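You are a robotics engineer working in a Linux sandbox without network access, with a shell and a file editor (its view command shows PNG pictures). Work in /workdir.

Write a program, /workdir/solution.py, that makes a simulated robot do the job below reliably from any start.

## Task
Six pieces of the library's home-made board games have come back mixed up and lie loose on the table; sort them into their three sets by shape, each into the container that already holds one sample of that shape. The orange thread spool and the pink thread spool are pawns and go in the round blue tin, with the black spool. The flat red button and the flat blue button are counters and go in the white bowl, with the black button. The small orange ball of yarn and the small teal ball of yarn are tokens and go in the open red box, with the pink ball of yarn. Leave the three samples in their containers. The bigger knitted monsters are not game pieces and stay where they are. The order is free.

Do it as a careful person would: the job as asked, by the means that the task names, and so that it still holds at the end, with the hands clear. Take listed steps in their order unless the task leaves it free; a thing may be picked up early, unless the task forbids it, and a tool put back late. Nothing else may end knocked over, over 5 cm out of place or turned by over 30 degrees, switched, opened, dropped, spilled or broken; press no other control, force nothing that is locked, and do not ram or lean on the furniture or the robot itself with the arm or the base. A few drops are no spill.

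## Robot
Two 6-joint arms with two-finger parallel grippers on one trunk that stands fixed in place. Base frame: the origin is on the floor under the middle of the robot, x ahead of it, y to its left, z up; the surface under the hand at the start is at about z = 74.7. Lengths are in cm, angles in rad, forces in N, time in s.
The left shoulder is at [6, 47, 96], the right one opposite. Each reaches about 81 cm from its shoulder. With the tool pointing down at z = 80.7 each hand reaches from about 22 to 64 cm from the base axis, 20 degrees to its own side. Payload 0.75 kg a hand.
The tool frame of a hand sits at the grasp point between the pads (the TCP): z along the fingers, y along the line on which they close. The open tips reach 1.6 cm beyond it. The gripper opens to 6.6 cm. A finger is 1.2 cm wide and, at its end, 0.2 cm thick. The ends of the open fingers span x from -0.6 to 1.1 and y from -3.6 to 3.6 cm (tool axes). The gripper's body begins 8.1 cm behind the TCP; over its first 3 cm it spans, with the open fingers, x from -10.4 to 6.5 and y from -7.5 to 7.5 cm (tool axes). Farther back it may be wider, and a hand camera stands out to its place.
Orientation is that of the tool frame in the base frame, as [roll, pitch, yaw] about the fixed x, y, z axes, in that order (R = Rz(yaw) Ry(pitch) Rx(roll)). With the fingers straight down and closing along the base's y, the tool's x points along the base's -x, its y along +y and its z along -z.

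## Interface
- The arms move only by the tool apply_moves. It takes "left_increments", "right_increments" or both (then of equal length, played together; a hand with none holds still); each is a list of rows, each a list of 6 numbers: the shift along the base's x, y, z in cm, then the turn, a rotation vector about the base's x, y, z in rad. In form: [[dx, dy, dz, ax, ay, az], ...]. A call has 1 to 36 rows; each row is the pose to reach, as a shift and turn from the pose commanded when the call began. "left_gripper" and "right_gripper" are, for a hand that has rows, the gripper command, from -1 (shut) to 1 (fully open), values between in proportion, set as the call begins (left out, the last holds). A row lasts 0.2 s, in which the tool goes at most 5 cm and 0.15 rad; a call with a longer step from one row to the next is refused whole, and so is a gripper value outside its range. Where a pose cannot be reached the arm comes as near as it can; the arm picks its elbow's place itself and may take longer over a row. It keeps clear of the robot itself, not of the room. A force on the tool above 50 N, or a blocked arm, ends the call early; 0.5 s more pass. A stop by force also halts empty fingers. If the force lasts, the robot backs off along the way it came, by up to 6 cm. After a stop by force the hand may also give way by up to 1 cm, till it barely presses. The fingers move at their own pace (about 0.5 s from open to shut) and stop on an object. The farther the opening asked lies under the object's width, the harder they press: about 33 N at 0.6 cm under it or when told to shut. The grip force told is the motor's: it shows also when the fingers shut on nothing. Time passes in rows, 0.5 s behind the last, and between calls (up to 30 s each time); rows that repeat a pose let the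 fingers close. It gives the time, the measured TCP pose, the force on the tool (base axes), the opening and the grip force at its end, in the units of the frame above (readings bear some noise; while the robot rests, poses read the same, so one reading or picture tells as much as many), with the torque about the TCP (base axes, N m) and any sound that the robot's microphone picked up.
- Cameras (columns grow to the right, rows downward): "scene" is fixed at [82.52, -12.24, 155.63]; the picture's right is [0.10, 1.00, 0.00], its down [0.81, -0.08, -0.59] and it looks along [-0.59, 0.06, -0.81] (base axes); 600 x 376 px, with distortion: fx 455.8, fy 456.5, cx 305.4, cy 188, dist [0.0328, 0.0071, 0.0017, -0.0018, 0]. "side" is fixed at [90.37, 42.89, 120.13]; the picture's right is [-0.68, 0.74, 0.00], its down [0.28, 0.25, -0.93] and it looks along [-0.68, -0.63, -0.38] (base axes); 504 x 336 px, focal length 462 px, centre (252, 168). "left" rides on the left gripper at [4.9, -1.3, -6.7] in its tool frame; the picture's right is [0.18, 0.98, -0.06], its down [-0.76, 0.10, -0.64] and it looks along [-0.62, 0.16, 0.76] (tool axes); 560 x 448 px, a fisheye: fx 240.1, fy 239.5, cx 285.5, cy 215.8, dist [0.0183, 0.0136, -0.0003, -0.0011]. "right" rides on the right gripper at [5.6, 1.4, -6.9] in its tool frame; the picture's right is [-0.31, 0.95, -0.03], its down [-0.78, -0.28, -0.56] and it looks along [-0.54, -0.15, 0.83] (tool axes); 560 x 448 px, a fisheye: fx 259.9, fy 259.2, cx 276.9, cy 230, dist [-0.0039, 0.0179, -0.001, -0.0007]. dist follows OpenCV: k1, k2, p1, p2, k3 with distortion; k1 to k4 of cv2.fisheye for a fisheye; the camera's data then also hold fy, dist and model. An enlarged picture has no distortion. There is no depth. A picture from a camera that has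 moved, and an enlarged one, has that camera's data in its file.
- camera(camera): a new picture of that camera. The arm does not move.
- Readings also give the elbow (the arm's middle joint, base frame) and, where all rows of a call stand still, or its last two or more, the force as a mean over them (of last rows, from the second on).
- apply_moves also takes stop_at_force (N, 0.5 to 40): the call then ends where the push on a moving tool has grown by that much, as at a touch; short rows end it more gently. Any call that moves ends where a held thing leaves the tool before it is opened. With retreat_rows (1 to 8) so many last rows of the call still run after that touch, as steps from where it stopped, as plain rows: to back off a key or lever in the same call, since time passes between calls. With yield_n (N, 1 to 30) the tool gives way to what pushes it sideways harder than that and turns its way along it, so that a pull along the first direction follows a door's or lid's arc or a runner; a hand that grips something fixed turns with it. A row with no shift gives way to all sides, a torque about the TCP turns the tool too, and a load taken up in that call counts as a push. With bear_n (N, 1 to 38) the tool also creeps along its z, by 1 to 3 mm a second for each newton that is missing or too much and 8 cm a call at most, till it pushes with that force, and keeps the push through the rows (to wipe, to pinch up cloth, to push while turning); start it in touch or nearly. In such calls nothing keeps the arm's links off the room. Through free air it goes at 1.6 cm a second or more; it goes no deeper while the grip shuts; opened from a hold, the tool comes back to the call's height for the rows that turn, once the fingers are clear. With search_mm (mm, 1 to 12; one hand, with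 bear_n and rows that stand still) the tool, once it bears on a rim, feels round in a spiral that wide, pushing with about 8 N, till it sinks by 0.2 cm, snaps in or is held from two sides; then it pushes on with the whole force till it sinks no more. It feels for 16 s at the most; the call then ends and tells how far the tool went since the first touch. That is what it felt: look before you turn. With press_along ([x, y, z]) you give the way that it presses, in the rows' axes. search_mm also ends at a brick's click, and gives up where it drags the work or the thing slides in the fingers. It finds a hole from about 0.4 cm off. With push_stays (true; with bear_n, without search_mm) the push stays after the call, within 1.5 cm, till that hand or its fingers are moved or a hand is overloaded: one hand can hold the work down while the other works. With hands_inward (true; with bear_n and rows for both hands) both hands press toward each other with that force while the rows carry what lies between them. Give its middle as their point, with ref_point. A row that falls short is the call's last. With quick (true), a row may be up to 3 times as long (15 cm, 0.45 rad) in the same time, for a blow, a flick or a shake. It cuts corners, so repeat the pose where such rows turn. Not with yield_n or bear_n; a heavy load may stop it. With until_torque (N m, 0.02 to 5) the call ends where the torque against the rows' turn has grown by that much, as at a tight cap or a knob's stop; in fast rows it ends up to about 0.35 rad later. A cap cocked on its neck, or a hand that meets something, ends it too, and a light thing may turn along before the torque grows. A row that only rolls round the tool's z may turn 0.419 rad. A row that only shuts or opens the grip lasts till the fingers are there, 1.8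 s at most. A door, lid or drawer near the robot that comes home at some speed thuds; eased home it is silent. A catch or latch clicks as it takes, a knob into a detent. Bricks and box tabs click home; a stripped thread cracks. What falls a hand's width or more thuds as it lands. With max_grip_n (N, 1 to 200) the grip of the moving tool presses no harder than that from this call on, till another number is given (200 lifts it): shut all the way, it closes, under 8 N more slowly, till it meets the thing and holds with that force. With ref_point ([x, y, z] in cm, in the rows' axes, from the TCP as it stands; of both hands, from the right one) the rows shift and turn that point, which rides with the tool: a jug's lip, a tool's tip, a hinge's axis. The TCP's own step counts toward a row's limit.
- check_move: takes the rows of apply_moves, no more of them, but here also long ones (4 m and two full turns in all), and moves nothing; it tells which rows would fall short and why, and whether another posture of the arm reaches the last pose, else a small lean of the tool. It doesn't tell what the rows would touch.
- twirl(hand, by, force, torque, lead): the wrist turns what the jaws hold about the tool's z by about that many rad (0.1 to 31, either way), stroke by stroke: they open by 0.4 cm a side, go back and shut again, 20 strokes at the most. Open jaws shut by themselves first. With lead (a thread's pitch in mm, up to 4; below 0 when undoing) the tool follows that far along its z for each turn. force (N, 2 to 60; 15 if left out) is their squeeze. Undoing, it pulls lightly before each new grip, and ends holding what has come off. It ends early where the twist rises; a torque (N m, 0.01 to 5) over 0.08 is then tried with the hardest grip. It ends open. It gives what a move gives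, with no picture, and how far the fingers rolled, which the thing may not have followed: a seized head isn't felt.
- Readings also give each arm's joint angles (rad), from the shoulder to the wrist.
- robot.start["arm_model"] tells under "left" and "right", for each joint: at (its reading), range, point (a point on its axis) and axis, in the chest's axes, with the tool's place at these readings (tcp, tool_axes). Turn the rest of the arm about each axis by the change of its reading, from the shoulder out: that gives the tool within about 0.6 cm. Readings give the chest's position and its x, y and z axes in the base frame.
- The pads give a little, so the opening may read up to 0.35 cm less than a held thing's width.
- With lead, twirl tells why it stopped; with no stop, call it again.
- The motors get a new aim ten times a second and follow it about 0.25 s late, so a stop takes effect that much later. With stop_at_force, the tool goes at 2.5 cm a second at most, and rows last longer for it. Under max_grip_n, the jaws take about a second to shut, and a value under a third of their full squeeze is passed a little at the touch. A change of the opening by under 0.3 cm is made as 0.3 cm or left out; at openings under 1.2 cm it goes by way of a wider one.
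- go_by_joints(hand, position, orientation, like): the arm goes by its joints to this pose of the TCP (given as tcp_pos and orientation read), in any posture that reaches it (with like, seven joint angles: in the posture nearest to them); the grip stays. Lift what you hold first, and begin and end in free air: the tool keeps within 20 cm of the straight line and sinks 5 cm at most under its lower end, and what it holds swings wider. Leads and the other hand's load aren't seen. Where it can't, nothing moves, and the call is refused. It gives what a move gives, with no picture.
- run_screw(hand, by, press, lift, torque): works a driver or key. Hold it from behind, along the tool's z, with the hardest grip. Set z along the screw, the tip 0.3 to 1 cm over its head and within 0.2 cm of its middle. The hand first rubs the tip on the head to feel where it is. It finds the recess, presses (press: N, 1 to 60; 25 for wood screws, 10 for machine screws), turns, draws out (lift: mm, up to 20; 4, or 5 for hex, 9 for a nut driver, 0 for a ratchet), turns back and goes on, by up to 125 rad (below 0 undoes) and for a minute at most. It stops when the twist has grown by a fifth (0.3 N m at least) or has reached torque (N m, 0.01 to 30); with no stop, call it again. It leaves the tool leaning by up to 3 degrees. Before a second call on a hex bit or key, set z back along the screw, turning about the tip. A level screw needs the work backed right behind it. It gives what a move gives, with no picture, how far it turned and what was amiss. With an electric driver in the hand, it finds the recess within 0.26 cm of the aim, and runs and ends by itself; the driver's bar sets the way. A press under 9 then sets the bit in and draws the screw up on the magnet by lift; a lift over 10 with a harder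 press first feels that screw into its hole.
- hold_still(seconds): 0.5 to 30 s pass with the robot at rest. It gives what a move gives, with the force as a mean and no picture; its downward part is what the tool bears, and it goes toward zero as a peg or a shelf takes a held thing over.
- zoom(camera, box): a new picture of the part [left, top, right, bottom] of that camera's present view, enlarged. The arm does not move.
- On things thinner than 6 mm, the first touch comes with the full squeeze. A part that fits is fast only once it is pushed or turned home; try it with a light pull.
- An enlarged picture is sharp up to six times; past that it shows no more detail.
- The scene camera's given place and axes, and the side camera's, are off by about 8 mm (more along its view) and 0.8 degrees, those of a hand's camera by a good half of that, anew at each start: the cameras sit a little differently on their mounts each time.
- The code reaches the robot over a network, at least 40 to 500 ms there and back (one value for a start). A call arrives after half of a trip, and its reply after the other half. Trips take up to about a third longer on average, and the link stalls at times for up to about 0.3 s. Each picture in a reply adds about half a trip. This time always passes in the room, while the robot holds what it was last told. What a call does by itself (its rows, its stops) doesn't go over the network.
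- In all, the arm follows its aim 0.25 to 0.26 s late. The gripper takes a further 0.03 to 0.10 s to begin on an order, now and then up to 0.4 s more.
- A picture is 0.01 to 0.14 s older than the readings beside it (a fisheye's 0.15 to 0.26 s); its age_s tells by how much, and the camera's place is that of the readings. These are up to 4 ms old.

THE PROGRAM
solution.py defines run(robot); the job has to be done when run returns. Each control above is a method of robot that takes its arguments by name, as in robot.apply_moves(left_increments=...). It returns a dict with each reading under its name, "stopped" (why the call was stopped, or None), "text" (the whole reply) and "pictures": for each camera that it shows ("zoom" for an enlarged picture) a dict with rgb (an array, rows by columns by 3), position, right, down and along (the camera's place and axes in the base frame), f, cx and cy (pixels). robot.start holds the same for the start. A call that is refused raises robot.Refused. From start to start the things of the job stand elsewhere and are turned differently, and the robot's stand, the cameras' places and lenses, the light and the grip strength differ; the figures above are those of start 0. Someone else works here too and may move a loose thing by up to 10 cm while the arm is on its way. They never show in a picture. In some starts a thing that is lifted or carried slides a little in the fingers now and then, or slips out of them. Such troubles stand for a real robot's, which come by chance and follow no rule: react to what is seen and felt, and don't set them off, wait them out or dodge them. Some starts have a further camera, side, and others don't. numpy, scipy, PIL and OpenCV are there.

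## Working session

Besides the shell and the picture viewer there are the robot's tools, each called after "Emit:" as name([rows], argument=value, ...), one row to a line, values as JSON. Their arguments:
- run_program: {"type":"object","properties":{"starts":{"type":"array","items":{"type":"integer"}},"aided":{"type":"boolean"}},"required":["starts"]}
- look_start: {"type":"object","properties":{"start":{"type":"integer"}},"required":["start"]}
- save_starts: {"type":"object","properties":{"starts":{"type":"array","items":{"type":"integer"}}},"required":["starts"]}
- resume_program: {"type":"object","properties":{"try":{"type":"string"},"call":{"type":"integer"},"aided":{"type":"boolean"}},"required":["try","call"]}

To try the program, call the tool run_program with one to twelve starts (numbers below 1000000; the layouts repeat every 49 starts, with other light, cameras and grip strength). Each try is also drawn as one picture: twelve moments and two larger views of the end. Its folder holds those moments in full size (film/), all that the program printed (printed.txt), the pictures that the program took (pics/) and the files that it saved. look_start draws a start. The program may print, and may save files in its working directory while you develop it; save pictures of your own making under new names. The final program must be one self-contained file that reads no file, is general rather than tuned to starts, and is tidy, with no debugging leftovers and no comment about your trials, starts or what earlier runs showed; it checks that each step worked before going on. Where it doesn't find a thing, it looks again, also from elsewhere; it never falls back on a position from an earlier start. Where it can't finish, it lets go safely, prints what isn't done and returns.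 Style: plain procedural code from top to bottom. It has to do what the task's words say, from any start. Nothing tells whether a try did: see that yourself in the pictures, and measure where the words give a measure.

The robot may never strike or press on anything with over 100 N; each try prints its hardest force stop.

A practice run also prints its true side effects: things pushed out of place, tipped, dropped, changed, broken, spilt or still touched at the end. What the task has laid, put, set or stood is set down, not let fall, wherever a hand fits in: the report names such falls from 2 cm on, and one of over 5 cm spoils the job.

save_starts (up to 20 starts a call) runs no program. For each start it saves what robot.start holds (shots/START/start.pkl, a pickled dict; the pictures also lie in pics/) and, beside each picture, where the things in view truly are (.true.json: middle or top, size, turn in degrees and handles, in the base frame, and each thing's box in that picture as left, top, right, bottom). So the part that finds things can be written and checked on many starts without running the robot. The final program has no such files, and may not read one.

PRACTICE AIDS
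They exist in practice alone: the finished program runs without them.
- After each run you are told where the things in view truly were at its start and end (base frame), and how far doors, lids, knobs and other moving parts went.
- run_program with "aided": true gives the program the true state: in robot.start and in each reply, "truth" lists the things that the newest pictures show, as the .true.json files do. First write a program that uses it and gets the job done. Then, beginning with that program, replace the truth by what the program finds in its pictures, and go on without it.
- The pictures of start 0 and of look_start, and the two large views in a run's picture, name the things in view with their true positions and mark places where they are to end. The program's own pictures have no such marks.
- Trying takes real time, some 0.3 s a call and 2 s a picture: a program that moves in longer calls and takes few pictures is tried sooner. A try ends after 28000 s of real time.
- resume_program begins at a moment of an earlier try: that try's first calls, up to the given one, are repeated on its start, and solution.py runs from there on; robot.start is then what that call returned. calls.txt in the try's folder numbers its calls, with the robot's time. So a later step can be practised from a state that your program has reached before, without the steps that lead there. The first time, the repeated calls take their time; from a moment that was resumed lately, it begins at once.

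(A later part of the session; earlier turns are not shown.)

View /tmp/m.png

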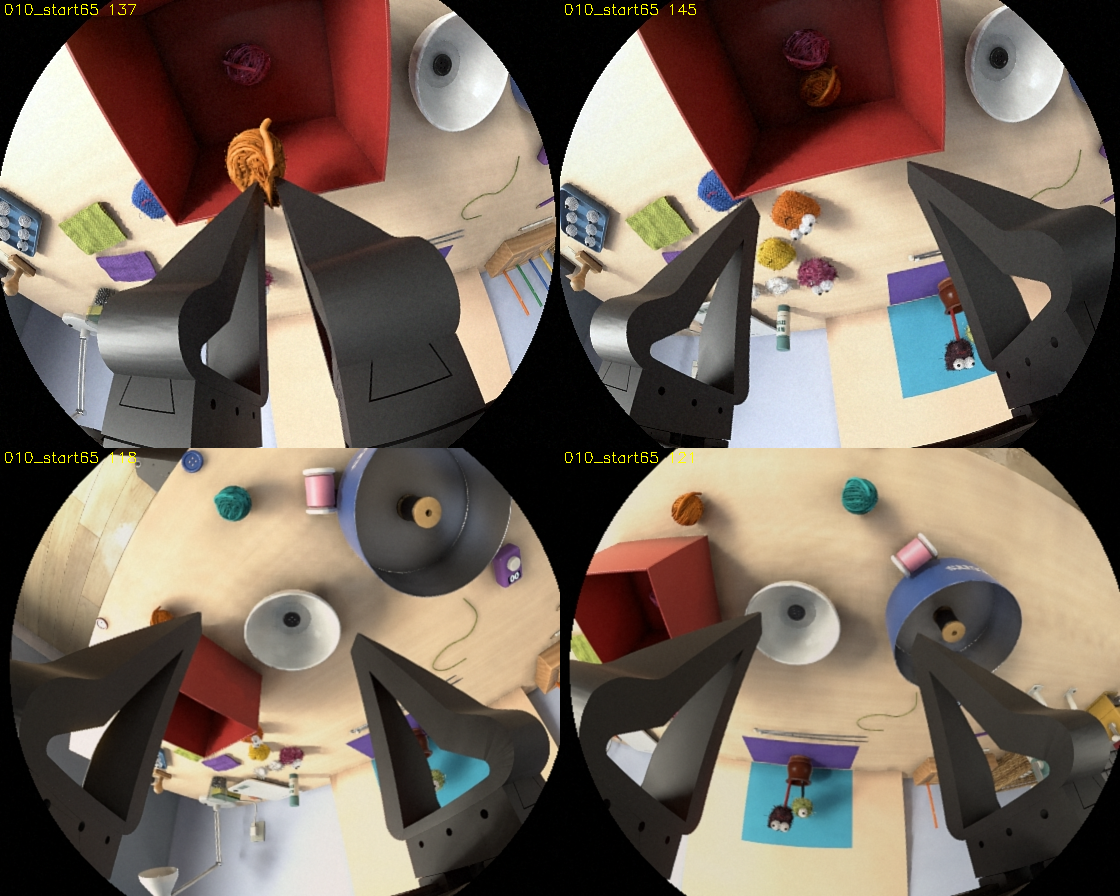

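```bash
cd /workdir && wc -l parts/*.py && cat parts/a_head.py parts/b_cam.py parts/c_find.py
```

```text
  104 parts/a_head.py
  103 parts/b_cam.py
  208 parts/c_find.py
  286 parts/d_arm.py
  230 parts/e_look.py
  112 parts/f_plan.py
  149 parts/g_act.py
 1192 total
"""Sort six loose game pieces by shape into the containers that hold their samples.

The hand cameras survey the table, which also calibrates the arms. Each piece is then
picked under visual control and set down in its container. A piece that no one arm can
both fetch and deliver is first set down where both arms reach. Units: cm, rad, N.
"""
import cv2
import numpy as np
from scipy import ndimage
from scipy.optimize import least_squares
from scipy.spatial.transform import Rotation

PIECES = ("orange spool", "pink spool", "orange ball", "teal ball", "red button", "blue button")
HOME = {"spool": "tin", "ball": "box", "button": "bowl"}
SAMPLE = {"tin": "black spool", "box": "pink ball", "bowl": "black button"}
RADIUS = {"spool": 1.45, "ball": 1.58, "button": 1.08}
HEIGHT = {"spool": 4.3, "ball": 2.9, "button": 0.35}
THREAD_RADIUS = 1.22
# Containers: range of the half width, and height over half width.
CONTAINERS = {"box": (5.8, 7.0, 1.48), "tin": (7.0, 8.8, 0.865), "bowl": (4.8, 5.6, 0.815)}
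FLOOR = {"box": 0.2, "tin": 0.3, "bowl": 0.75}
TABLE_GUESS = 75.0
# Hue range (degrees) and saturation range, in a picture balanced to TABLE_TINT.
COLOURS = {"red": (-20, 13, 0.47, 1), "pink": (-55, 4, 0.17, 0.62), "orange": (13, 45, 0.55, 1),
           "teal": (145, 202, 0.35, 1), "blue": (204, 248, 0.28, 1)}
TABLE_TINT = np.array([1.12, 1.0, 0.88])

# The hand frame has the tool's axes, and its origin midway between the fingertips.
TIP = np.array([0.35, 0.0, 1.6])
OPEN = 6.6
# Sections of a finger: z, least and greatest x, inner and outer y beyond half the opening.
FINGER = np.array([[0.0, -0.5, 0.5, 0.0, 0.3], [-4.1, -2.05, 1.3, 0.45, 2.35], [-4.9, -2.35, 1.5, 0.5, 2.6],
                   [-6.4, -2.95, 2.6, 0.6, 2.8], [-7.6, -2.3, 1.9, 0.7, 2.8], [-8.8, -2.3, 1.9, 0.7, 2.8]])
UP = np.array([0.0, 0.0, 1.0])

LEANS = (0.0, 0.12, 0.24, 0.36, 0.48)
GRASP_LEAN = {"spool": 0.48, "ball": 0.48, "button": 0.24}
LEAN_COST = {"spool": 0.3, "ball": 0.5, "button": 1.5}
LEAN_CHANGE = {"spool": 0.0, "ball": 0.5, "button": 0.5}
GRIP_DEPTH = {"spool": 0.7, "ball": 0.75, "button": 0.1}
GRIP_FORCE = {"spool": 25, "ball": 7, "button": 25}
ROOMY = 3.0
JOINT_DRAG = 6.0
MAX_SWING = 2.3
MAX_ATTEMPTS = 10


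# ---------------------------------------------------------------- geometry

def unit(vector):
    return vector / (np.linalg.norm(vector) + 1e-9)


def heading(angle):
    """Horizontal unit vector(s) at the given angle(s)."""
    return np.stack([np.cos(angle), np.sin(angle), np.zeros_like(angle)], -1)


def circle(count):
    return heading(np.arange(count) * 2 * np.pi / count)


def turn(rotvec):
    return Rotation.from_rotvec(rotvec).as_matrix()


def flat_distance(a, b):
    return np.linalg.norm((np.asarray(a) - b)[..., :2], axis=-1)


def grid(centre, half, step):
    """Square of points around centre, at its height; axis 0 runs along x, axis 1 along y."""
    ticks = np.arange(-round(half / step), round(half / step) + 1) * step
    x, y = np.meshgrid(ticks, ticks, indexing="ij")
    return centre + np.stack([x, y, np.zeros_like(x)], -1)


def colour_of(name):
    return name.split()[0]


def shape_of(name):
    return name.split()[1]


def lying(piece):
    """Whether a piece is a spool on its side; "axis" is then the heading of its axis."""
    return piece["axis"] is not None


def orientation(yaw, lean):
    """Hand with level jaws, its camera away from the heading yaw and its tips leaning toward it."""
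    return turn([0, 0, yaw]) @ turn([0, -lean, 0]) @ np.diag([-1.0, 1.0, -1.0])


def finger_points(width, side):
    """Points on the surface of one finger, in the hand frame."""
    points = []
    for z in np.linspace(0, FINGER[-1, 0], 12):
        low, high, inner, outer = (np.interp(-z, -FINGER[:, 0], column) for column in FINGER.T[1:])
        points += [[x, side * (width / 2 + y), z] for x in (low, 0, high) for y in (inner, outer)]
    return np.array(points)


# ---------------------------------------------------------------- pictures

def project(view, points):
    """Pixels at which base frame points appear."""
    x, y, z = np.moveaxis((points - view["pos"]) @ view["axes"].T, -1, 0)
    k = view["dist"]
    if view["fisheye"]:
        off_axis = np.hypot(x, y) + 1e-9
        angle = np.minimum(np.arctan2(off_axis, z), 1.7)
        scale = angle * np.polyval([k[3], k[2], k[1], k[0], 1], angle ** 2) / off_axis
        u, v = x * scale, y * scale
    else:
        x, y = np.clip([x, y] / np.maximum(z, 0.01), -1.5, 1.5)
        r2 = x * x + y * y
        scale = np.polyval([k[4], k[1], k[0], 1], r2)
        u = x * scale + 2 * k[2] * x * y + k[3] * (r2 + 2 * x * x)
        v = y * scale + 2 * k[3] * x * y + k[2] * (r2 + 2 * y * y)
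    return np.stack([u, v], -1) * view["focal"] + view["centre"]


def on_plane(view, pixel, height):
    """Point at the given height that a pixel shows, or None for a ray that hardly descends."""
    (fx, fy), (cx, cy) = view["focal"], view["centre"]
    matrix = np.array([[fx, 0, cx], [0, fy, cy], [0, 0, 1]])
    undistort = cv2.fisheye.undistortPoints if view["fisheye"] else cv2.undistortPoints
    x, y = undistort(np.array([[pixel]], float), matrix, view["dist"])[0, 0]
    ray = unit(np.array([x, y, 1]) @ view["axes"])
    return view["pos"] + ray * (height - view["pos"][2]) / ray[2] if ray[2] < -0.33 else None


def sample(image, pixels):
    """Values of an image at a 2-D array of pixels; zero outside it."""
    return cv2.remap(np.asarray(image, np.float32), pixels.astype(np.float32), None, cv2.INTER_LINEAR)


def colour_masks(rgb):
    """Hue, saturation and value of a picture, balanced on the table top, and a mask for each colour."""
    pixels = rgb.reshape(-1, 3)[::5]
    value = pixels.max(1)
    plain = (value < 0.98) & (pixels.min(1) > 0.55 * value) & (pixels[:, 0] > pixels[:, 2])
    plain &= value > 0.7 * np.percentile(value, 85)
    tint = np.median(pixels[plain], 0) if plain.sum() > 200 else TABLE_TINT
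    gain = np.clip(TABLE_TINT * tint.mean() / tint, 0.88, 1.12).astype(np.float32)
    hue, saturation, value = cv2.split(cv2.cvtColor(rgb * gain, cv2.COLOR_RGB2HSV))
    hue = (hue + 90) % 360 - 90
    masks = {colour: (hue > low) & (hue <= high) & (saturation > pale) & (saturation <= strong) & (value > 0.07)
             for colour, (low, high, pale, strong) in COLOURS.items()}
    return {**masks, "grey": (saturation < 0.13) | ((hue > 180) & (hue < 260) & (saturation < 0.4)),
            "black": value < 0.25, "hue": hue, "saturation": saturation, "value": value}


def make_view(picture):
    """A picture with its camera and its colour masks; "clear" tells where it shows the room."""
    rgb = cv2.GaussianBlur(picture["rgb"].astype(np.float32) / 255, (0, 0), 0.7)
    return {**colour_masks(rgb), "rgb": rgb, "clear": np.pad(np.ones(np.subtract(rgb.shape[:2], 4), bool), 2),
            "pos": np.array(picture["position"], float),
            "axes": np.array([picture["right"], picture["down"], picture["along"]], float),
            "focal": np.array([picture["f"], picture.get("fy", picture["f"])]),
            "centre": np.array([picture["cx"], picture["cy"]]) - 0.5,
            "dist": np.array(picture.get("dist", np.zeros(5)), float),
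            "fisheye": picture.get("model") == "fisheye"}


def fit_mount(views, mount):
    """Shift a hand camera's place in the hand frame till the fingertips' outline fits its pictures."""
    brightness = np.log(np.max([view["rgb"].max(2) for view in views], 0) + 0.15)
    lens = {**views[0], **mount}
    cube = np.mgrid[-12:13, -12:13, -12:13].reshape(3, -1).T
    shift = np.zeros(3)
    for spacing, blur in ((0.13, 2.0), (0.025, 0.8)):
        image = cv2.GaussianBlur(brightness, (0, 0), blur)
        shifts = shift + cube * spacing
        contrast = 0
        for side in (-1, 1):
            tip, root = np.array([[[x, side * (lens["width"] / 2 + y), z]
                                   for x, y in ((high, outer), (high, inner), (low, inner))]
                                  for z, low, high, inner, outer in FINGER[:2]])
            halfway = (tip + root) / 2
            for a, b in ((tip[1], tip[2]), (tip[0], halfway[0]), (tip[2], halfway[2])):
                first, last, middle = project(lens, np.array([a, b, halfway.mean(0)]))
                normal = unit((last - first)[::-1] * [1, -1])
                normal *= 1.5 * np.sign(normal @ (first - middle))
                pixels = project(lens, np.linspace(a, b, 10)[1:-1] - shifts[:, None])
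                contrast += np.tanh(sample(image, pixels + normal) - sample(image, pixels - normal)).sum(1)
        shift = shifts[np.argmax(contrast)]
    return {"pos": mount["pos"] + shift, "axes": mount["axes"]}


def covered(view, points):
    """Mask of the pixels within the outline of some points."""
    outline = cv2.convexHull(project(view, points).astype(np.int32))
    return cv2.fillConvexPoly(np.zeros(view["clear"].shape, np.uint8), outline, 1) > 0


def past_the_hand(view, mount, load):
    """Mask of where a hand's camera sees past the fingers and their load."""
    y, x = np.indices(view["clear"].shape)
    clear = np.hypot(x - view["centre"][0], y - view["centre"][1]) < 0.475 * x.shape[1]
    for part in [finger_points(view["width"], side) for side in (-1, 1)] + ([] if load is None else [load]):
        clear &= ~covered({**view, **mount}, part)
    return ndimage.binary_erosion(clear, iterations=2)


# ---------------------------------------------------------------- finding things

def coverage(view, mask, inner, outer):
    """For rows of points, how well the mask fills the inner ones and spares the outer ones."""
    shares = []
    for points in (inner, outer):
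        pixels = project(view, points)
        clear = sample(view["clear"], pixels)
        shares.append((sample(mask, pixels) * clear).sum(1) / np.maximum(clear.sum(1), 0.6 * clear.shape[1]))
    return shares[0] - shares[1]


def outline(shape, sight, axis=None):
    """Silhouette of a button, a ball or a lying spool's thread, from its middle."""
    ring = circle(24)
    if shape == "button":
        return ring * (RADIUS[shape] + 0.03)
    if shape == "ball":
        across = unit(np.cross(sight, UP))
        return RADIUS[shape] * (ring[:, :1] * across + 0.95 * ring[:, 1:2] * np.cross(sight, across))
    square = ring / np.abs(ring).max(1, keepdims=True)
    along = heading(axis)
    return 1.75 * square[:, :1] * along + THREAD_RADIUS * square[:, 1:2] * unit(np.cross(sight, along))


def fit_outline(view, mask, edge, seed, half=0.9):
    """Slide a silhouette about a seed; returns the best place and its score."""
    places = grid(seed, half, half / 8).reshape(-1, 1, 3)
    inner = np.concatenate([edge * 0.88, edge * 0.72, edge[::2] * 0.45])
    scores = coverage(view, mask, places + inner, places + np.concatenate([edge * 1.14, edge * 1.3]))
    weights = np.maximum(scores - scores.max() + 0.08, 0)
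    return weights @ places[:, 0] / weights.sum(), scores.max()


def blob_seeds(view, mask, height, radius):
    """Places, at the given height, of blobs of roughly the given radius."""
    _, _, stats, centres = cv2.connectedComponentsWithStats(mask.astype(np.uint8))
    seeds = []
    for area, pixel in zip(stats[1:, cv2.CC_STAT_AREA], centres[1:]):
        place = on_plane(view, pixel, height) if area > 15 else None
        if place is not None:
            expected = np.pi * (radius * view["focal"][0] / np.linalg.norm(place - view["pos"])) ** 2
            if 0.2 < area / expected < 3:
                seeds.append(place)
    return seeds


def find_blobs(view, name, floor):
    """Sightings of a button, a ball or a lying spool that rests at the given height."""
    colour, shape = name.split()
    mask = cv2.morphologyEx(view[colour].astype(np.float32), cv2.MORPH_CLOSE, np.ones((3, 3)))
    if shape == "button":
        mask = ndimage.binary_fill_holes(mask).astype(np.float32)
    mask = cv2.morphologyEx(mask, cv2.MORPH_OPEN, np.ones((3, 3)))
    middle = RADIUS[shape] if shape == "spool" else HEIGHT[shape] / 2
    found = []
    for seed in blob_seeds(view, mask, floor + middle, RADIUS[shape]):
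        axes = np.arange(12) * np.pi / 12 if shape == "spool" else [None]
        fits = [(*fit_outline(view, mask, outline(shape, unit(seed - view["pos"]), axis), seed), axis)
                for axis in axes]
        place, score, axis = max(fits, key=lambda fit: fit[1])
        found.append({"name": name, "pos": place, "mark": place, "axis": axis, "score": score})
    return found


def dark_dots(view, centre, half, dot, ring):
    """Round dark spots in the plane of centre that have an even, lighter ring about them."""
    step = dot / 3
    points = grid(centre, half, step)
    pixels = project(view, points)
    value = cv2.GaussianBlur(sample(view["value"], pixels), (0, 0), 1.3)
    size = int(ring / step) + 1
    kernel = cv2.circle(np.zeros((2 * size + 1, 2 * size + 1), np.uint8), (size, size), size, 1)
    darkest, lightest = cv2.erode(value, kernel), cv2.dilate(value, kernel)
    clear = cv2.erode(sample(view["clear"], pixels), kernel) > 0.5
    smooth = cv2.GaussianBlur(value, (0, 0), 1.8)
    lowest = smooth == cv2.erode(smooth, np.ones((7, 7)))
    return points[clear & lowest & (value < 0.85 * darkest) & (darkest > 0.65 * lightest) & (darkest > 0.12)]


def find_standing_spools(view, floor, centre, half):
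    """Sightings of upright spools: the hole in the top, with coloured thread under it."""
    found = []
    heights = HEIGHT["spool"] + np.linspace(-0.6, 0.8, 15)
    for hole in dark_dots(view, np.append(centre[:2], floor + HEIGHT["spool"]), half, 0.35, 0.75):
        ray = (hole - view["pos"]) / (view["pos"][2] - hole[2])
        slope = np.hypot(*ray[:2])
        hidden = 0.55 + 0.3 / max(slope, 0.01)
        if not 0.13 < slope < 2.2:
            continue
        facing = np.arctan2(-ray[1], -ray[0])
        side = THREAD_RADIUS * heading(facing + np.linspace(-0.9, 0.9, 7))
        beside = (RADIUS["spool"] + 0.4) * heading(facing + np.array([-1.5, 1.5]))
        inner, outer, tops = [], [], []
        for height in heights:
            top = view["pos"] + ray * (view["pos"][2] - floor - height)
            depths = np.linspace(hidden, height - 0.55, 6)[:, None, None] * UP
            foot = (side - np.array([height - 0.1, height + 0.2])[:, None, None] * UP).reshape(-1, 3)
            inner.append(top + (side - depths).reshape(-1, 3))
            outer.append(top + np.concatenate([(beside - depths).reshape(-1, 3), foot]))
            tops.append(top)
        flange = np.median(sample(view["saturation"], project(view, hole + 0.85 * circle(12)[None])))
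        for colour, (pale, strong) in (("pink", (-1, 0.26)), ("orange", (0.17, 0.6)), ("black", (0.17, 0.6))):
            if pale < flange < strong:
                scores = coverage(view, view[colour], np.array(inner), np.array(outer))
                best = np.argmax(scores - 0.1 * (heights - HEIGHT["spool"]) ** 2)
                found.append({"name": colour + " spool", "pos": tops[best] - UP * heights[best] / 2,
                              "mark": hole, "axis": None, "score": scores[best]})
    return found


def alike(seen, other, reach):
    """Whether two sightings are of the same colour and within reach of each other."""
    return colour_of(seen["name"]) == colour_of(other["name"]) and flat_distance(seen["pos"], other["pos"]) < reach


def is_where_expected(seen, known):
    piece = known.get(seen["name"])
    return bool(piece) and flat_distance(seen["pos"], piece["pos"]) < 1.8 and lying(seen) == lying(piece)


def find_pieces(view, floor, centre, half, known=None):
    """All plausible sightings of pieces within half of centre, best first.

    A spool's top is enough where that spool is known to stand, as its thread may lie in the shade."""
    found = [seen for seen in find_standing_spools(view, floor, centre, half)
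             if seen["score"] > 0.45 or is_where_expected(seen, known or {})]
    spools = [project(view, seen["pos"] + np.outer([-1.5, 0, 1.5], UP)) for seen in found]
    blobs = [seen for name in PIECES for seen in find_blobs(view, name, floor)
             if seen["score"] > 0.55 and flat_distance(seen["pos"], centre) < 1.2 * half]
    for seen in sorted(blobs, key=lambda seen: -seen["score"] + 0.08 * (seen["axis"] is not None)):
        pixel = project(view, seen["pos"])
        apart = 1.2 * view["focal"][0] / np.linalg.norm(seen["pos"] - view["pos"])
        if all(np.linalg.norm(taken - pixel, axis=-1).min() > apart for taken in spools):
            spools.append(pixel[None])
            found.append(seen)
    return sorted(found, key=lambda seen: -seen["score"])


def rim(kind, size, yaw):
    """Points of a container's rim from its middle, and their outward directions as angles."""
    angles = (np.arange(160) + 0.5) * 2 * np.pi / 160
    if kind != "box":
        return size * heading(angles), angles
    normals = np.round(angles / (np.pi / 2)) * np.pi / 2
    return size * heading(angles + yaw) / np.cos(angles - normals)[:, None], normals + yaw


def unmix_box(view, box):
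    """The light inside the red box is red: tell colours there by how they differ from the box's own."""
    opening = box["pos"] + UP * box["height"] + rim("box", box["size"] - 0.4, box["yaw"])[0]
    inside = covered(view, opening) & view["clear"]
    if inside.sum() > 500:
        hue = view["hue"][inside] - np.median(view["hue"][inside])
        view["orange"][inside] = (hue > 7) & (hue < 55) & (view["saturation"][inside] > 0.6)
        view["teal"][inside] = (hue > 60) & (hue < 230)
        view["pink"][inside] = view["red"][inside] = False


def edge_field(views, points, step):
    """Edges that the views show in a horizontal plane, as strength and doubled direction."""
    field, seen = 0j, 0
    for view in views:
        pixels = project(view, points)
        steep = flat_distance(points, view["pos"]) < 1.8 * (view["pos"][2] - points[0, 0, 2])
        clear = cv2.erode(sample(view["clear"], pixels), np.ones((3, 3))) * steep
        along_x, along_y = np.gradient(np.log(sample(view["rgb"], pixels) + 0.1), step, axis=(0, 1))
        edges = ((along_x + 1j * along_y) ** 2).sum(2)
        field = field + clear * edges / (np.abs(edges) + 0.15)
        seen = seen + clear
    return field, seen


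def find_container(views, kind, table, centre, half, step, sizes=None, yaws=None):
    """Best fit of a container's rim, with the right colour inside it, within half of centre."""
    low, high, ratio = CONTAINERS[kind]
    if sizes is None:
        sizes = np.arange(low, high + 0.01, step * 0.7)
    if yaws is None:
        yaws = np.arange(0, np.pi / 2, step / 5) if kind == "box" else [0.0]
    margin = int(1.45 * high / step) + 2
    inside = (slice(margin, -margin),) * 2
    best = {"score": -1}
    for size in sizes:
        points = grid(np.append(centre[:2], table + size * ratio), half + margin * step, step)
        field, seen = edge_field(views, points, step)
        tinted, shown = 0, 1e-3
        for view in views:
            pixels = project(view, points)
            clear = sample(view["clear"], pixels)
            tinted = tinted + sample(view["red" if kind == "box" else "grey"], pixels) * clear
            shown = shown + clear
        window = (int(1.4 * size / step) | 1,) * 2
        colour = (cv2.blur(tinted, window) / cv2.blur(shown, window))[inside]
        layers = [cv2.GaussianBlur(layer.astype(np.float32), (0, 0), 0.8) for layer in (field.real, field.imag, seen)]
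        for yaw in yaws:
            offsets, normals = rim(kind, size, yaw)
            bins = (np.arange(-margin, margin + 2) - 0.5) * step
            sums = [cv2.filter2D(layer, -1, np.histogram2d(*offsets.T[:2], bins, weights=weights)[0])[inside]
                    for layer, weights in zip(layers, (np.cos(2 * normals), np.sin(2 * normals), None))]
            scores = (sums[0] + sums[1]) / (sums[2] + 0.25 * len(normals)) * np.clip(0.2 + 1.3 * colour, 0, 1)
            cell = np.unravel_index(np.argmax(scores), scores.shape)
            if scores[cell] > best["score"]:
                best = {"kind": kind, "pos": np.append(points[inside][cell][:2], table), "size": size,
                        "height": size * ratio, "yaw": yaw, "score": scores[cell]}
    return best
```

```bash
cd /workdir && cat parts/d_arm.py parts/e_look.py
```

```text
# ---------------------------------------------------------------- arms

def make_arm(start, hand):
    """What is known of an arm. "error" holds its joints' offsets and a shift of its base."""
    model = start["arm_model"][hand]
    points = np.array(model["point"]) + start["chest position"]
    tcp = np.array(model["tcp"]) + start["chest position"]
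    shoulder, elbow, wrist = points[[1, 3, 5]]
    pos, rot = read_pose(start, hand)
    view = make_view(start["pictures"][hand])
    mount = {"pos": (view["pos"] - pos) @ rot, "axes": view["axes"] @ rot}
    forward = (elbow - shoulder) @ unit((wrist - shoulder) * [1, 1, 0])
    upper_tilt = np.arctan2(forward, elbow[2] - shoulder[2])
    return {"hand": hand, "axes": np.array(model["axis"]), "points": points, "angles": np.array(model["at"]),
            "shoulder": shoulder, "upper": np.linalg.norm(elbow - shoulder), "fore": np.linalg.norm(wrist - elbow),
            "wrist": -TIP - UP * np.linalg.norm(tcp - wrist),
            "tilt limit": upper_tilt + model["range"][1][1] - model["at"][1],
            "given mount": mount, "mount": mount, "error": np.zeros(9), "load": None}


def read_pose(reading, hand):
    rot = Rotation.from_euler("xyz", reading[hand + "_orientation"]).as_matrix()
    return np.array(reading[hand + "_tcp_pos"]) + rot @ TIP, rot


def jacobian(arm, reading):
    """How each entry of the arm's error shifts and turns the hand in the posture that was read."""
    tip = read_pose(reading, arm["hand"])[0]
    rot, shift, rows = np.eye(3), np.zeros(3), []
    for axis, point, angle in zip(arm["axes"], arm["points"], reading[arm["hand"] + "_joint angles"] - arm["angles"]):
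        if axis.any():
            rows.append(np.append(np.cross(rot @ axis, tip - rot @ point - shift), rot @ axis))
            joint = turn(axis * angle)
            rot, shift = rot @ joint, shift + rot @ (point - joint @ point)
    return np.vstack([rows, np.eye(3, 6)])


def pose(world, arm):
    """Best estimate of where the hand truly is."""
    pos, rot = read_pose(world["reading"], arm["hand"])
    error = arm["error"] @ jacobian(arm, world["reading"])
    return pos + error[:3], turn(error[3:]) @ rot


def jaw_width(world, arm):
    return world["reading"][arm["hand"] + "_width"]


def bearing(arm, pos):
    return np.arctan2(pos[1] - arm["shoulder"][1], pos[0] - arm["shoulder"][0])


def reach_margin(arm, pos, rot):
    """Roughly how many cm the arm has to spare at one or many poses; negative if out of reach."""
    wrist = pos + rot @ arm["wrist"] - arm["shoulder"] - arm["error"][6:]
    out, length = np.hypot(wrist[..., 0], wrist[..., 1]), np.linalg.norm(wrist, axis=-1)
    cosine = (arm["upper"] ** 2 + length ** 2 - arm["fore"] ** 2) / (2 * arm["upper"] * length)
    tilt = np.arctan2(out, wrist[..., 2]) - np.arccos(np.clip(cosine, -1, 1))
    elbow = np.stack([np.sin(tilt) * wrist[..., 0] / out, np.sin(tilt) * wrist[..., 1] / out, np.cos(tilt)], -1)
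    bend = np.arccos(np.clip(((wrist - arm["upper"] * elbow) * rot[..., 2]).sum(-1) / arm["fore"], -1, 1))
    return np.min([arm["upper"] + arm["fore"] - 1.3 - length, 15 * (arm["tilt limit"] - 0.03 - tilt),
                   15 * (2.1 - bend), 15 * (bend - 0.3), out - 16], 0)


def leaned_into_reach(arm, pos, rot):
    """The orientation, with the tips leaning away from the shoulder as far as the reach demands."""
    axis = heading(bearing(arm, pos) - np.pi / 2)
    options = turn(np.outer(np.arange(0, 0.9, 0.02), axis)) @ rot
    margins = reach_margin(arm, pos, options)
    return options[np.argmax(np.minimum(margins, 0))]


def move(world, arm, path, width=None, step=3.0, rest=1, **options):
    """Lead the hand through the poses of path; width sets the jaws. True if nothing stopped it."""
    hand = arm["hand"]
    read_pos, read_rot = read_pose(world["reading"], hand)
    true_pos, true_rot = pose(world, arm)
    rows = [(read_pos - read_rot @ TIP, read_rot)]
    for pos, rot in path:
        rot = read_rot @ true_rot.T @ rot
        last_tcp, last_rot = rows[-1]
        shift = pos + read_pos - true_pos - rot @ TIP - last_tcp
        rotvec = Rotation.from_matrix(rot @ last_rot.T).as_rotvec()
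        count = int(max(np.linalg.norm(shift) / step, np.linalg.norm(rotvec) / 0.14)) + 1
        rows += [(last_tcp + shift * part, turn(rotvec * part) @ last_rot) for part in np.arange(1, count + 1) / count]
    rows += rows[-1:] * rest
    for first in range(0, len(rows) - 1, 36):
        tcp, rot = rows[first]
        order = {hand + "_increments": [np.append(p - tcp, Rotation.from_matrix(r @ rot.T).as_rotvec()).tolist()
                                        for p, r in rows[first + 1:first + 37]]}
        if width is not None:
            order[hand + "_gripper"] = float(np.clip(2 * width / OPEN - 1, -1, 1))
        try:
            world["reading"] = world["robot"].apply_moves(**order, **options)
        except world["robot"].Refused:
            return False
        if world["reading"]["stopped"]:
            return False
    return True


def shift_hand(world, arm, shift, **options):
    pos, rot = pose(world, arm)
    return move(world, arm, [(pos + shift, rot)], **options)


def set_jaws(world, arm, width):
    return move(world, arm, [], width=width, rest=4)


def grip(world, arm, shape):
    """Shut the jaws with a force that suits the shape. True if something is between them."""
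    move(world, arm, [], width=0.0, rest=7, max_grip_n=GRIP_FORCE[shape])
    return holding(world, arm)


def holding(world, arm):
    return jaw_width(world, arm) > 0.2


def settle(world, arm, pos, rot, tolerance=0.2):
    """Go straight to a nearby pose and correct for the joints' lag. True if the hand got there."""
    for _ in range(3):
        if not move(world, arm, [(pos, rot)], step=1.5):
            return False
        miss = pose(world, arm)[0] - pos
        if np.linalg.norm(miss * [1, 1, 0.6]) < tolerance:
            break
    return np.linalg.norm(miss) < 1.2


def touch_down(world, arm, depth):
    """Lower the hand in short steps till more than the joints' friction holds it up. True if it touched."""
    start, rot = pose(world, arm)
    height, stalled, drag = start[2], 0, JOINT_DRAG
    while start[2] - height < depth and move(world, arm, [(np.append(start[:2], height - 0.3), rot)]):
        push = world["reading"][arm["hand"] + "_force"][2]
        before, height = height, pose(world, arm)[0][2]
        stalled = stalled + 1 if before - height < 0.12 else 0
        if stalled > 3 or push > drag + (2.5 if stalled else 8):
            return shift_hand(world, arm, UP * 0.25 * max(stalled, 1), rest=0)
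        if not stalled:
            drag = np.clip(push, drag, 2 * JOINT_DRAG)
    return False


# ---------------------------------------------------------------- clearance

def hand_points(arm, width):
    """Points on the underside of the hand: fingers, rail, housing and camera."""
    def plate(xs, ys, z):
        return [[x, y, z] for x in xs for y in ys]

    x, y, z = arm["mount"]["pos"]
    return np.vstack([finger_points(width, -1), finger_points(width, 1),
                      plate((-2.4, 0, 2.0), np.linspace(-7.5, 7.5, 11), -8.8),
                      plate((-3.8, 3.0), np.linspace(-7.5, 7.5, 7), -11.2),
                      plate(np.linspace(-10.8, -4, 6), (-2.4, 0, 2.4), -11.0),
                      plate((x - 0.7, x + 0.7), (y - 0.9, y + 0.9), z + 0.3),
                      plate((2.5, x + 1.5), (y - 0.9, y + 0.9), z - 1.0)])


def piece_points(piece):
    """Points on the underside of a piece, from its middle."""
    shape = shape_of(piece["name"])
    ring = RADIUS[shape] * circle(12)
    if piece["axis"] is not None:
        along, across = heading(piece["axis"]), heading(piece["axis"] + np.pi / 2)
        end = ring[:, :1] * across + ring[:, 1:2] * UP
        return np.vstack([end + side * along * HEIGHT[shape] / 2 for side in (-1, 1)])
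    if shape == "ball":
        return np.vstack([ring, 0.7 * (ring - UP * HEIGHT[shape] / 2), -UP * HEIGHT[shape] / 2])
    return np.vstack([ring + side * UP * HEIGHT[shape] / 2 for side in (-1, 1)])


def outside(container, points):
    """How far points lie outside a container's rim, seen from above."""
    local = (points - container["pos"]) @ turn(UP * container["yaw"])[:, :2]
    if container["kind"] != "box":
        return np.linalg.norm(local, axis=-1) - container["size"]
    beyond = np.abs(local) - container["size"]
    return np.linalg.norm(np.maximum(beyond, 0), axis=-1) + np.minimum(beyond.max(-1), 0)


def container_at(world, pos):
    return next((kind for kind, container in world["containers"].items() if outside(container, pos) < -0.5), None)


def obstacles(world, ignore=None):
    """The containers and, as upright cylinders, the pieces."""
    things = list(world["containers"].values())
    for name, piece in world["pieces"].items():
        shape = shape_of(name)
        radius, half = (2.5, RADIUS[shape]) if lying(piece) else (RADIUS[shape], HEIGHT[shape] / 2)
        if name != ignore:
            things.append({"kind": shape, "pos": piece["pos"], "size": radius, "height": half, "yaw": 0.0})
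    return things


def top_of(thing):
    return thing["pos"][2] + thing["height"]


def clearance(things, points, within=None):
    """Least distance, up to ROOMY, from each set of points to the things; it holds for a descent, too.

    The points have to keep to the inside of the container named by within."""
    gaps = np.full(len(points), ROOMY)
    for thing in things:
        low = points[:, points[..., 2].min(0) < top_of(thing) + ROOMY]
        away, above = outside(thing, low), low[..., 2] - top_of(thing)
        if thing["kind"] == within:
            away = -away - 0.2 - (0.22 * np.minimum(above, 0) ** 2 if within == "bowl" else 0)
        gap = np.hypot(np.maximum(away, 0), np.maximum(above, 0)) + np.minimum(np.maximum(away, above), 0)
        gaps = np.minimum(gaps, gap.min(-1, initial=ROOMY))
    return gaps


def safe_height(world, arm, pos, rot):
    """Height of the fingertips at which the hand and its load pass over everything near pos."""
    points = hand_points(arm, OPEN)
    if arm["load"] is not None:
        points = np.vstack([hand_points(arm, jaw_width(world, arm)), arm["load"]])
    points = points @ rot.T
    height = world["table"] + (7.0 if arm["load"] is None else 2.5) - points[:, 2].min()
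    for thing in obstacles(world):
        height = np.max((top_of(thing) + 1.8 - points[:, 2])[outside(thing, points + pos) < 2.5], initial=height)
    return height


def route(world, start, end):
    """Points along a short way from start to end that passes round, not over, other containers."""
    others = [container for container in world["containers"].values()
              if min(outside(container, start), outside(container, end)) > 0]
    across = unit(np.cross(end - start, UP))
    best, least = None, np.inf
    for part in (0.5, 0.25, 0.75):
        for offset in (0, 3, -3, 6, -6, 9, -9, 12, -12):
            via = start + (end - start) * part + across * offset
            way = np.vstack([np.linspace(a, b, int(flat_distance(a, b) / 2.5) + 2)[1:]
                             for a, b in ((start, via), (via, end))])
            cost = flat_distance(start, via) + flat_distance(via, end)
            cost += sum(3 * np.clip(2.5 - outside(container, way), 0, 3).sum() for container in others)
            if cost < least - 0.01:
                best, least = way, cost
    return best


def travel(world, arm, pos, yaw, lean, width=None):
    """Rise clear of things, cross over to pos and come down on it. True if nothing stopped the hand."""
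    start, rot = pose(world, arm)
    ahead = bearing(arm, start)
    start_yaw = ahead + (np.arctan2(-rot[0, 1], rot[1, 1]) - ahead + np.pi) % (2 * np.pi) - np.pi
    start_lean = np.arcsin(rot[:, 2] @ heading(start_yaw))
    if arm["load"] is None:
        way = np.linspace(start, pos, int(max(flat_distance(start, pos) / 3.3, abs(yaw - start_yaw) / 0.25)) + 2)
    else:
        way = np.vstack([start, route(world, start, pos)])
        way[1:-1, 2] = 0
    parts = np.linspace(0, 1, len(way))
    rots = [orientation(start_yaw + (yaw - start_yaw) * part, start_lean + (lean - start_lean) * part) for part in parts]
    rots[0] = rot
    heights = [safe_height(world, arm, point, rot) + 1.5 for point, rot in zip(way, rots)]
    heights = np.maximum(ndimage.maximum_filter1d(heights, 3), way[:, 2])
    heights[-2:] = np.maximum(heights[-2:], pos[2] + 2)
    way[:, 2] = heights
    path = [(point, leaned_into_reach(arm, point, rot)) for point, rot in zip(way, rots)]
    if heights[0] > start[2] + 3 and not move(world, arm, path[:1], step=2.0, rest=0):
        return False
    return (move(world, arm, path, width, step=4.0 if arm["load"] is None else 3.0, rest=0)
            and move(world, arm, [(pos, leaned_into_reach(arm, pos, rots[-1]))], step=2.0, rest=2))


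def park(world, arm):
    """Put the hand high up in front of its own shoulder."""
    pos = np.append(arm["shoulder"][:2] + [27, 0], world["table"] + 27)
    if np.linalg.norm(pose(world, arm)[0] - pos) > 8:
        travel(world, arm, pos, 0.0, 0.0)


def make_room(world, arm):
    for other in world["arms"]:
        if other is not arm:
            park(world, other)


# ---------------------------------------------------------------- looking

def placed(view, error, mount=None):
    """The view with its camera's pose corrected for the error of its arm, or of its fixed stand."""
    pos, rot = view["read pose"]
    error = error @ view["jacobian"]
    pos, rot = pos + error[:3], turn(error[3:]) @ rot
    if mount is None:
        return {**view, "pos": pos, "axes": rot.T}
    return {**view, "pos": pos + rot @ mount["pos"], "axes": mount["axes"] @ rot.T}


def corrected(world, view):
    """The view under the present calibration."""
    arm = view["arm"]
    if arm is None:
        return placed(view, world["fixed"][view["camera"]])
    return {**placed(view, arm["error"], arm["mount"]), "clear": past_the_hand(view, arm["mount"], arm["load"])}


def take_view(world, camera, picture=None):
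    view = make_view(picture or world["robot"].camera(camera=camera)["pictures"][camera])
    arm = next((arm for arm in world["arms"] if arm["hand"] == camera), None)
    view.update({"camera": camera, "arm": arm, "read pose": (view["pos"], view["axes"].T), "jacobian": np.eye(6)})
    if arm:
        rot = view["axes"].T @ arm["given mount"]["axes"]
        view.update({"read pose": (view["pos"] - rot @ arm["given mount"]["pos"], rot),
                     "jacobian": jacobian(arm, world["reading"]), "width": jaw_width(world, arm)})
    return corrected(world, view)


def view_from_above(world, arm, target, distance, swing=0.0):
    """Move the hand so that its camera has a free view of target, and take a picture."""
    yaw, lean = bearing(arm, target) + swing, 0.1
    target = np.append(target[:2], world["table"])
    target = target - heading(bearing(arm, target)) * max(flat_distance(target, arm["shoulder"]) - 62, 0)
    pos = target - orientation(yaw, lean) @ (arm["mount"]["pos"] + distance * unit(np.array([-0.2, 0, 1])))
    make_room(world, arm)
    travel(world, arm, pos, yaw, lean, OPEN)
    return take_view(world, arm["hand"])


def agreed_sightings(sightings, spread):
    """For each name, the group of (view, sighting) pairs that agree best on its place."""
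    groups = {}
    for name in {seen["name"] for _, seen in sightings}:
        same = [pair for pair in sightings if pair[1]["name"] == name]
        options = [[pair for pair in same if flat_distance(pair[1]["pos"], seen["pos"]) < spread
                    and (pair[1]["axis"] is None) == (seen["axis"] is None)] for _, seen in same]
        groups[name] = max(options, key=lambda group: sum((seen["score"] - 0.5) ** 2 / (1 + 9 * lying(seen)) for _, seen in group))
    return groups


def calibrate(world, views, centre, spread):
    """Fit the arms' and cameras' errors and the table's height so that all views agree on the pieces."""
    sightings = [(view, seen) for view in views for seen in find_pieces(view, world["table"], centre, 42)
                 if seen["axis"] is None and seen["score"] > 0.65]
    groups = sorted(agreed_sightings(sightings, spread).items())
    marks = np.array([np.median([seen["mark"] for _, seen in group], 0) - UP * world["table"] for _, group in groups])
    observed = []
    for view in views:
        pairs = [(index, project(view, seen["mark"])) for index, (_, group) in enumerate(groups)
                 for other, seen in group if other is view]
        if pairs:
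            observed.append((view, [index for index, _ in pairs], np.array([pixel for _, pixel in pairs])))
    if not observed:
        return
    doubt = {"table": [2.0],
             "marks": np.ravel([[10, 10, 0.05 * HEIGHT[shape_of(name)]] for name, _ in groups])}
    for camera in world["fixed"]:
        doubt[camera] = [0.9] * 3 + [0.012] * 3
    for arm in world["arms"]:
        doubt[arm["hand"]] = [0.014] * 3 + [0.06] * 3 + [1.0] * 3 + [0.008] * 3
    ends = np.cumsum([len(sigmas) for sigmas in doubt.values()])
    scale = np.concatenate(list(doubt.values()))

    def unpack(x):
        return dict(zip(doubt, np.split(x * scale, ends)))

    def mount_of(arm, values):
        rot = turn(values[arm["hand"]][9:])
        return {"pos": rot @ arm["fitted mount"]["pos"], "axes": arm["fitted mount"]["axes"] @ rot.T}

    def residuals(x):
        values = unpack(x)
        points = marks + values["marks"].reshape(-1, 3) + UP * (TABLE_GUESS + values["table"])
        misses = []
        for view, indices, pixels in observed:
            mount = view["arm"] and mount_of(view["arm"], values)
            misses.append((project(placed(view, values[view["camera"]][:9], mount), points[indices]) - pixels).ravel())
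        misses = np.concatenate(misses) / 0.7
        return np.append(misses / (1 + (misses / 2) ** 2) ** 0.3, x)

    values = unpack(least_squares(residuals, np.zeros(len(scale)), max_nfev=60).x)
    world["table"] = TABLE_GUESS + values["table"][0]
    for camera in world["fixed"]:
        world["fixed"][camera] = values[camera]
    for arm in world["arms"]:
        arm.update(error=values[arm["hand"]][:9], mount=mount_of(arm, values))


def locate_container(world, kind, views, centre, half):
    """Find a container within half of centre and note it, with what lies in it. True if it was seen."""
    old = world["containers"].get(kind)
    rough = find_container(views, kind, world["table"], centre, half, 0.4, old and [old["size"]])
    if rough["score"] < (0.2 if old and flat_distance(rough["pos"], old["pos"]) < 1.5 else 0.33):
        return False
    sizes = [old["size"]] if old else rough["size"] + np.linspace(-0.3, 0.3, 7)
    yaws = rough["yaw"] + np.linspace(-0.08, 0.08, 9) if kind == "box" else None
    new = find_container(views, kind, world["table"], rough["pos"], 0.75, 0.15, sizes, yaws)
    if old:
        for piece in world["pieces"].values():
            if container_at(world, piece["pos"]) == kind:
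                piece["pos"] = piece["pos"] + new["pos"] - old["pos"]
    else:
        name = SAMPLE[kind]
        middle = new["pos"] + UP * (FLOOR[kind] + HEIGHT[shape_of(name)] / 2)
        world["pieces"][name] = {"name": name, "pos": middle, "axis": None}
    world["containers"][kind] = new
    return True


def survey(world):
    """Find the work in the first pictures, then look it over with the hands and calibrate on it."""
    views = [take_view(world, camera, picture) for camera, picture in world["robot"].start["pictures"].items()]
    ahead = np.mean([arm["shoulder"] for arm in world["arms"]], 0) + [45, 0, 0]
    places = [max((find_container([view], kind, world["table"], ahead, 100, 0.6) for view in views),
                  key=lambda fit: fit["score"])["pos"] for kind in ("box", "tin")]
    centre = world["centre"] = np.mean(places, 0)
    sightings = [(view, seen) for view in views for seen in find_pieces(view, world["table"], centre, 32)
                 if seen["axis"] is None and seen["name"] in PIECES]
    places += [group[0][1]["pos"] for _, group in sorted(agreed_sightings(sightings, 6).items())]
    world["arms"] = [arm for arm in world["arms"] if flat_distance(places, arm["shoulder"]).min() < 68]
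    views = []
    for arm in world["arms"]:
        near = [place for place in places if flat_distance(place, arm["shoulder"]) < 68]
        near.sort(key=lambda place: flat_distance(place, arm["shoulder"]))
        stations = [0.75 * near[round(index)] + 0.25 * np.mean(near, 0) for index in np.linspace(0, len(near) - 1, 6)]
        own = [view_from_above(world, arm, station, distance, swing) for station, distance, swing
               in zip(stations, (33, 24, 33, 26, 34, 26), (0.0, 0.5, -0.5, 0.0, 0.4, -0.3))]
        arm["mount"] = arm["fitted mount"] = fit_mount(own, arm["given mount"])
        views += own
        park(world, arm)
    views += [take_view(world, camera) for camera in world["fixed"]]
    for spread in (7.0, 1.5):
        calibrate(world, [corrected(world, view) for view in views], centre, spread)
    views = [corrected(world, view) for view in views]
    for kind in CONTAINERS:
        locate_container(world, kind, views, centre, 35)
    sightings = [(view, seen) for view in views for seen in find_pieces(view, world["table"], centre, 42)]
    for name, group in agreed_sightings(sightings, 1.5).items():
        best = max((seen for _, seen in group), key=lambda seen: seen["score"])
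        if name in PIECES and (len(group) > 1 or best["score"] > 0.7):
            world["pieces"][name] = {**best, "pos": np.median([seen["pos"] for _, seen in group], 0)}
    world["decoys"] = [seen for _, seen in sightings
                       if not any(alike(seen, piece, 5.0) for piece in world["pieces"].values())
                       and sum(alike(seen, other, 2.0) for _, other in sightings) > 1
                       and container_at(world, seen["pos"]) is None]
    world["on table"] = np.array([piece["pos"][:2] for piece in world["pieces"].values()], np.float32)


def resting_place(world, view, pos, floor):
    """A sighting made for a floor of that height, moved along its ray onto the floor that is under it."""
    ray = (pos - view["pos"]) / (pos[2] - view["pos"][2])
    inside = [pos + ray * (FLOOR[kind] - floor) for kind in world["containers"]
              if container_at(world, pos + ray * (FLOOR[kind] - floor)) == kind]
    return inside[0] if inside else pos - ray * floor


def has_moved(world, view, seen, wanted):
    """Whether a sighting away from a piece's known place is that piece, and not something like it."""
    name, pos = seen["name"], seen["pos"]
    around = project(view, pos + np.array([2.2 * circle(12), 1.5 * circle(12) + 3 * UP]))
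    if name not in PIECES or (lying(seen) and sample(view["clear"], around).min() < 0.5):
        return False
    others = [piece for piece in world["pieces"].values() if piece["name"] != name]
    if any(alike(seen, other, 2.0) for other in others) or any(alike(seen, other, 3.0) for other in world["decoys"]):
        return False
    if name == wanted:
        return seen["score"] > 0.75
    last = world["pieces"].get(name, seen)
    return name in unsorted(world) and seen["score"] > 0.85 and not lying(seen) and flat_distance(pos, last["pos"]) < 12


def note_pieces(world, view, centre, wanted=None):
    """Update the pieces' places from a hand's view near centre. True if it shows the wanted one."""
    floor = FLOOR.get(container_at(world, centre), 0.0)
    pieces, shown = world["pieces"], set()
    if "box" in world["containers"]:
        unmix_box(view, world["containers"]["box"])
    sightings = [{**seen, "pos": resting_place(world, view, seen["pos"], floor)}
                 for seen in find_pieces(view, world["table"] + floor, centre, 15, pieces)]
    for seen in sorted(sightings, key=lambda seen: not is_where_expected(seen, pieces)):
        name = seen["name"]
        if name in shown or name == world["held"] or unit(view["pos"] - seen["pos"])[2] < 0.6:
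            continue
        if is_where_expected(seen, pieces) or has_moved(world, view, seen, wanted):
            shown.add(name)
            if seen["score"] > 0.7 or flat_distance(seen["pos"], pieces[name]["pos"]) > 0.8:
                pieces[name] = seen
    return wanted in shown


def nearest_arm(world, pos):
    return min(world["arms"], key=lambda arm: flat_distance(pos, arm["shoulder"]))


def search_stations(world, last):
    """Places to look at for a lost thing: where it was last, round there, then all over the work."""
    stations = [last, last, *(last + 11 * circle(4)), *(world["centre"] + 24 * circle(8))]
    return [(nearest_arm(world, station), station, (0.0, 0.9, -0.5)[index % 3])
            for index, station in enumerate(stations)
            if 24 < flat_distance(station, nearest_arm(world, station)["shoulder"]) < 78]


def search_piece(world, name, last):
    """Look for a piece from several places. True if it was found."""
    for arm, station, swing in search_stations(world, last):
        if note_pieces(world, view_from_above(world, arm, station, 25, swing), station, name):
            return True
    return False


def search_container(world, kind):
    """Look for a container from several places. True if it was found."""
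    last = world["containers"][kind]["pos"] if kind in world["containers"] else world["centre"]
    return any(locate_container(world, kind, [view_from_above(world, arm, station, 33, swing)], station, 20)
               for arm, station, swing in search_stations(world, last))
```

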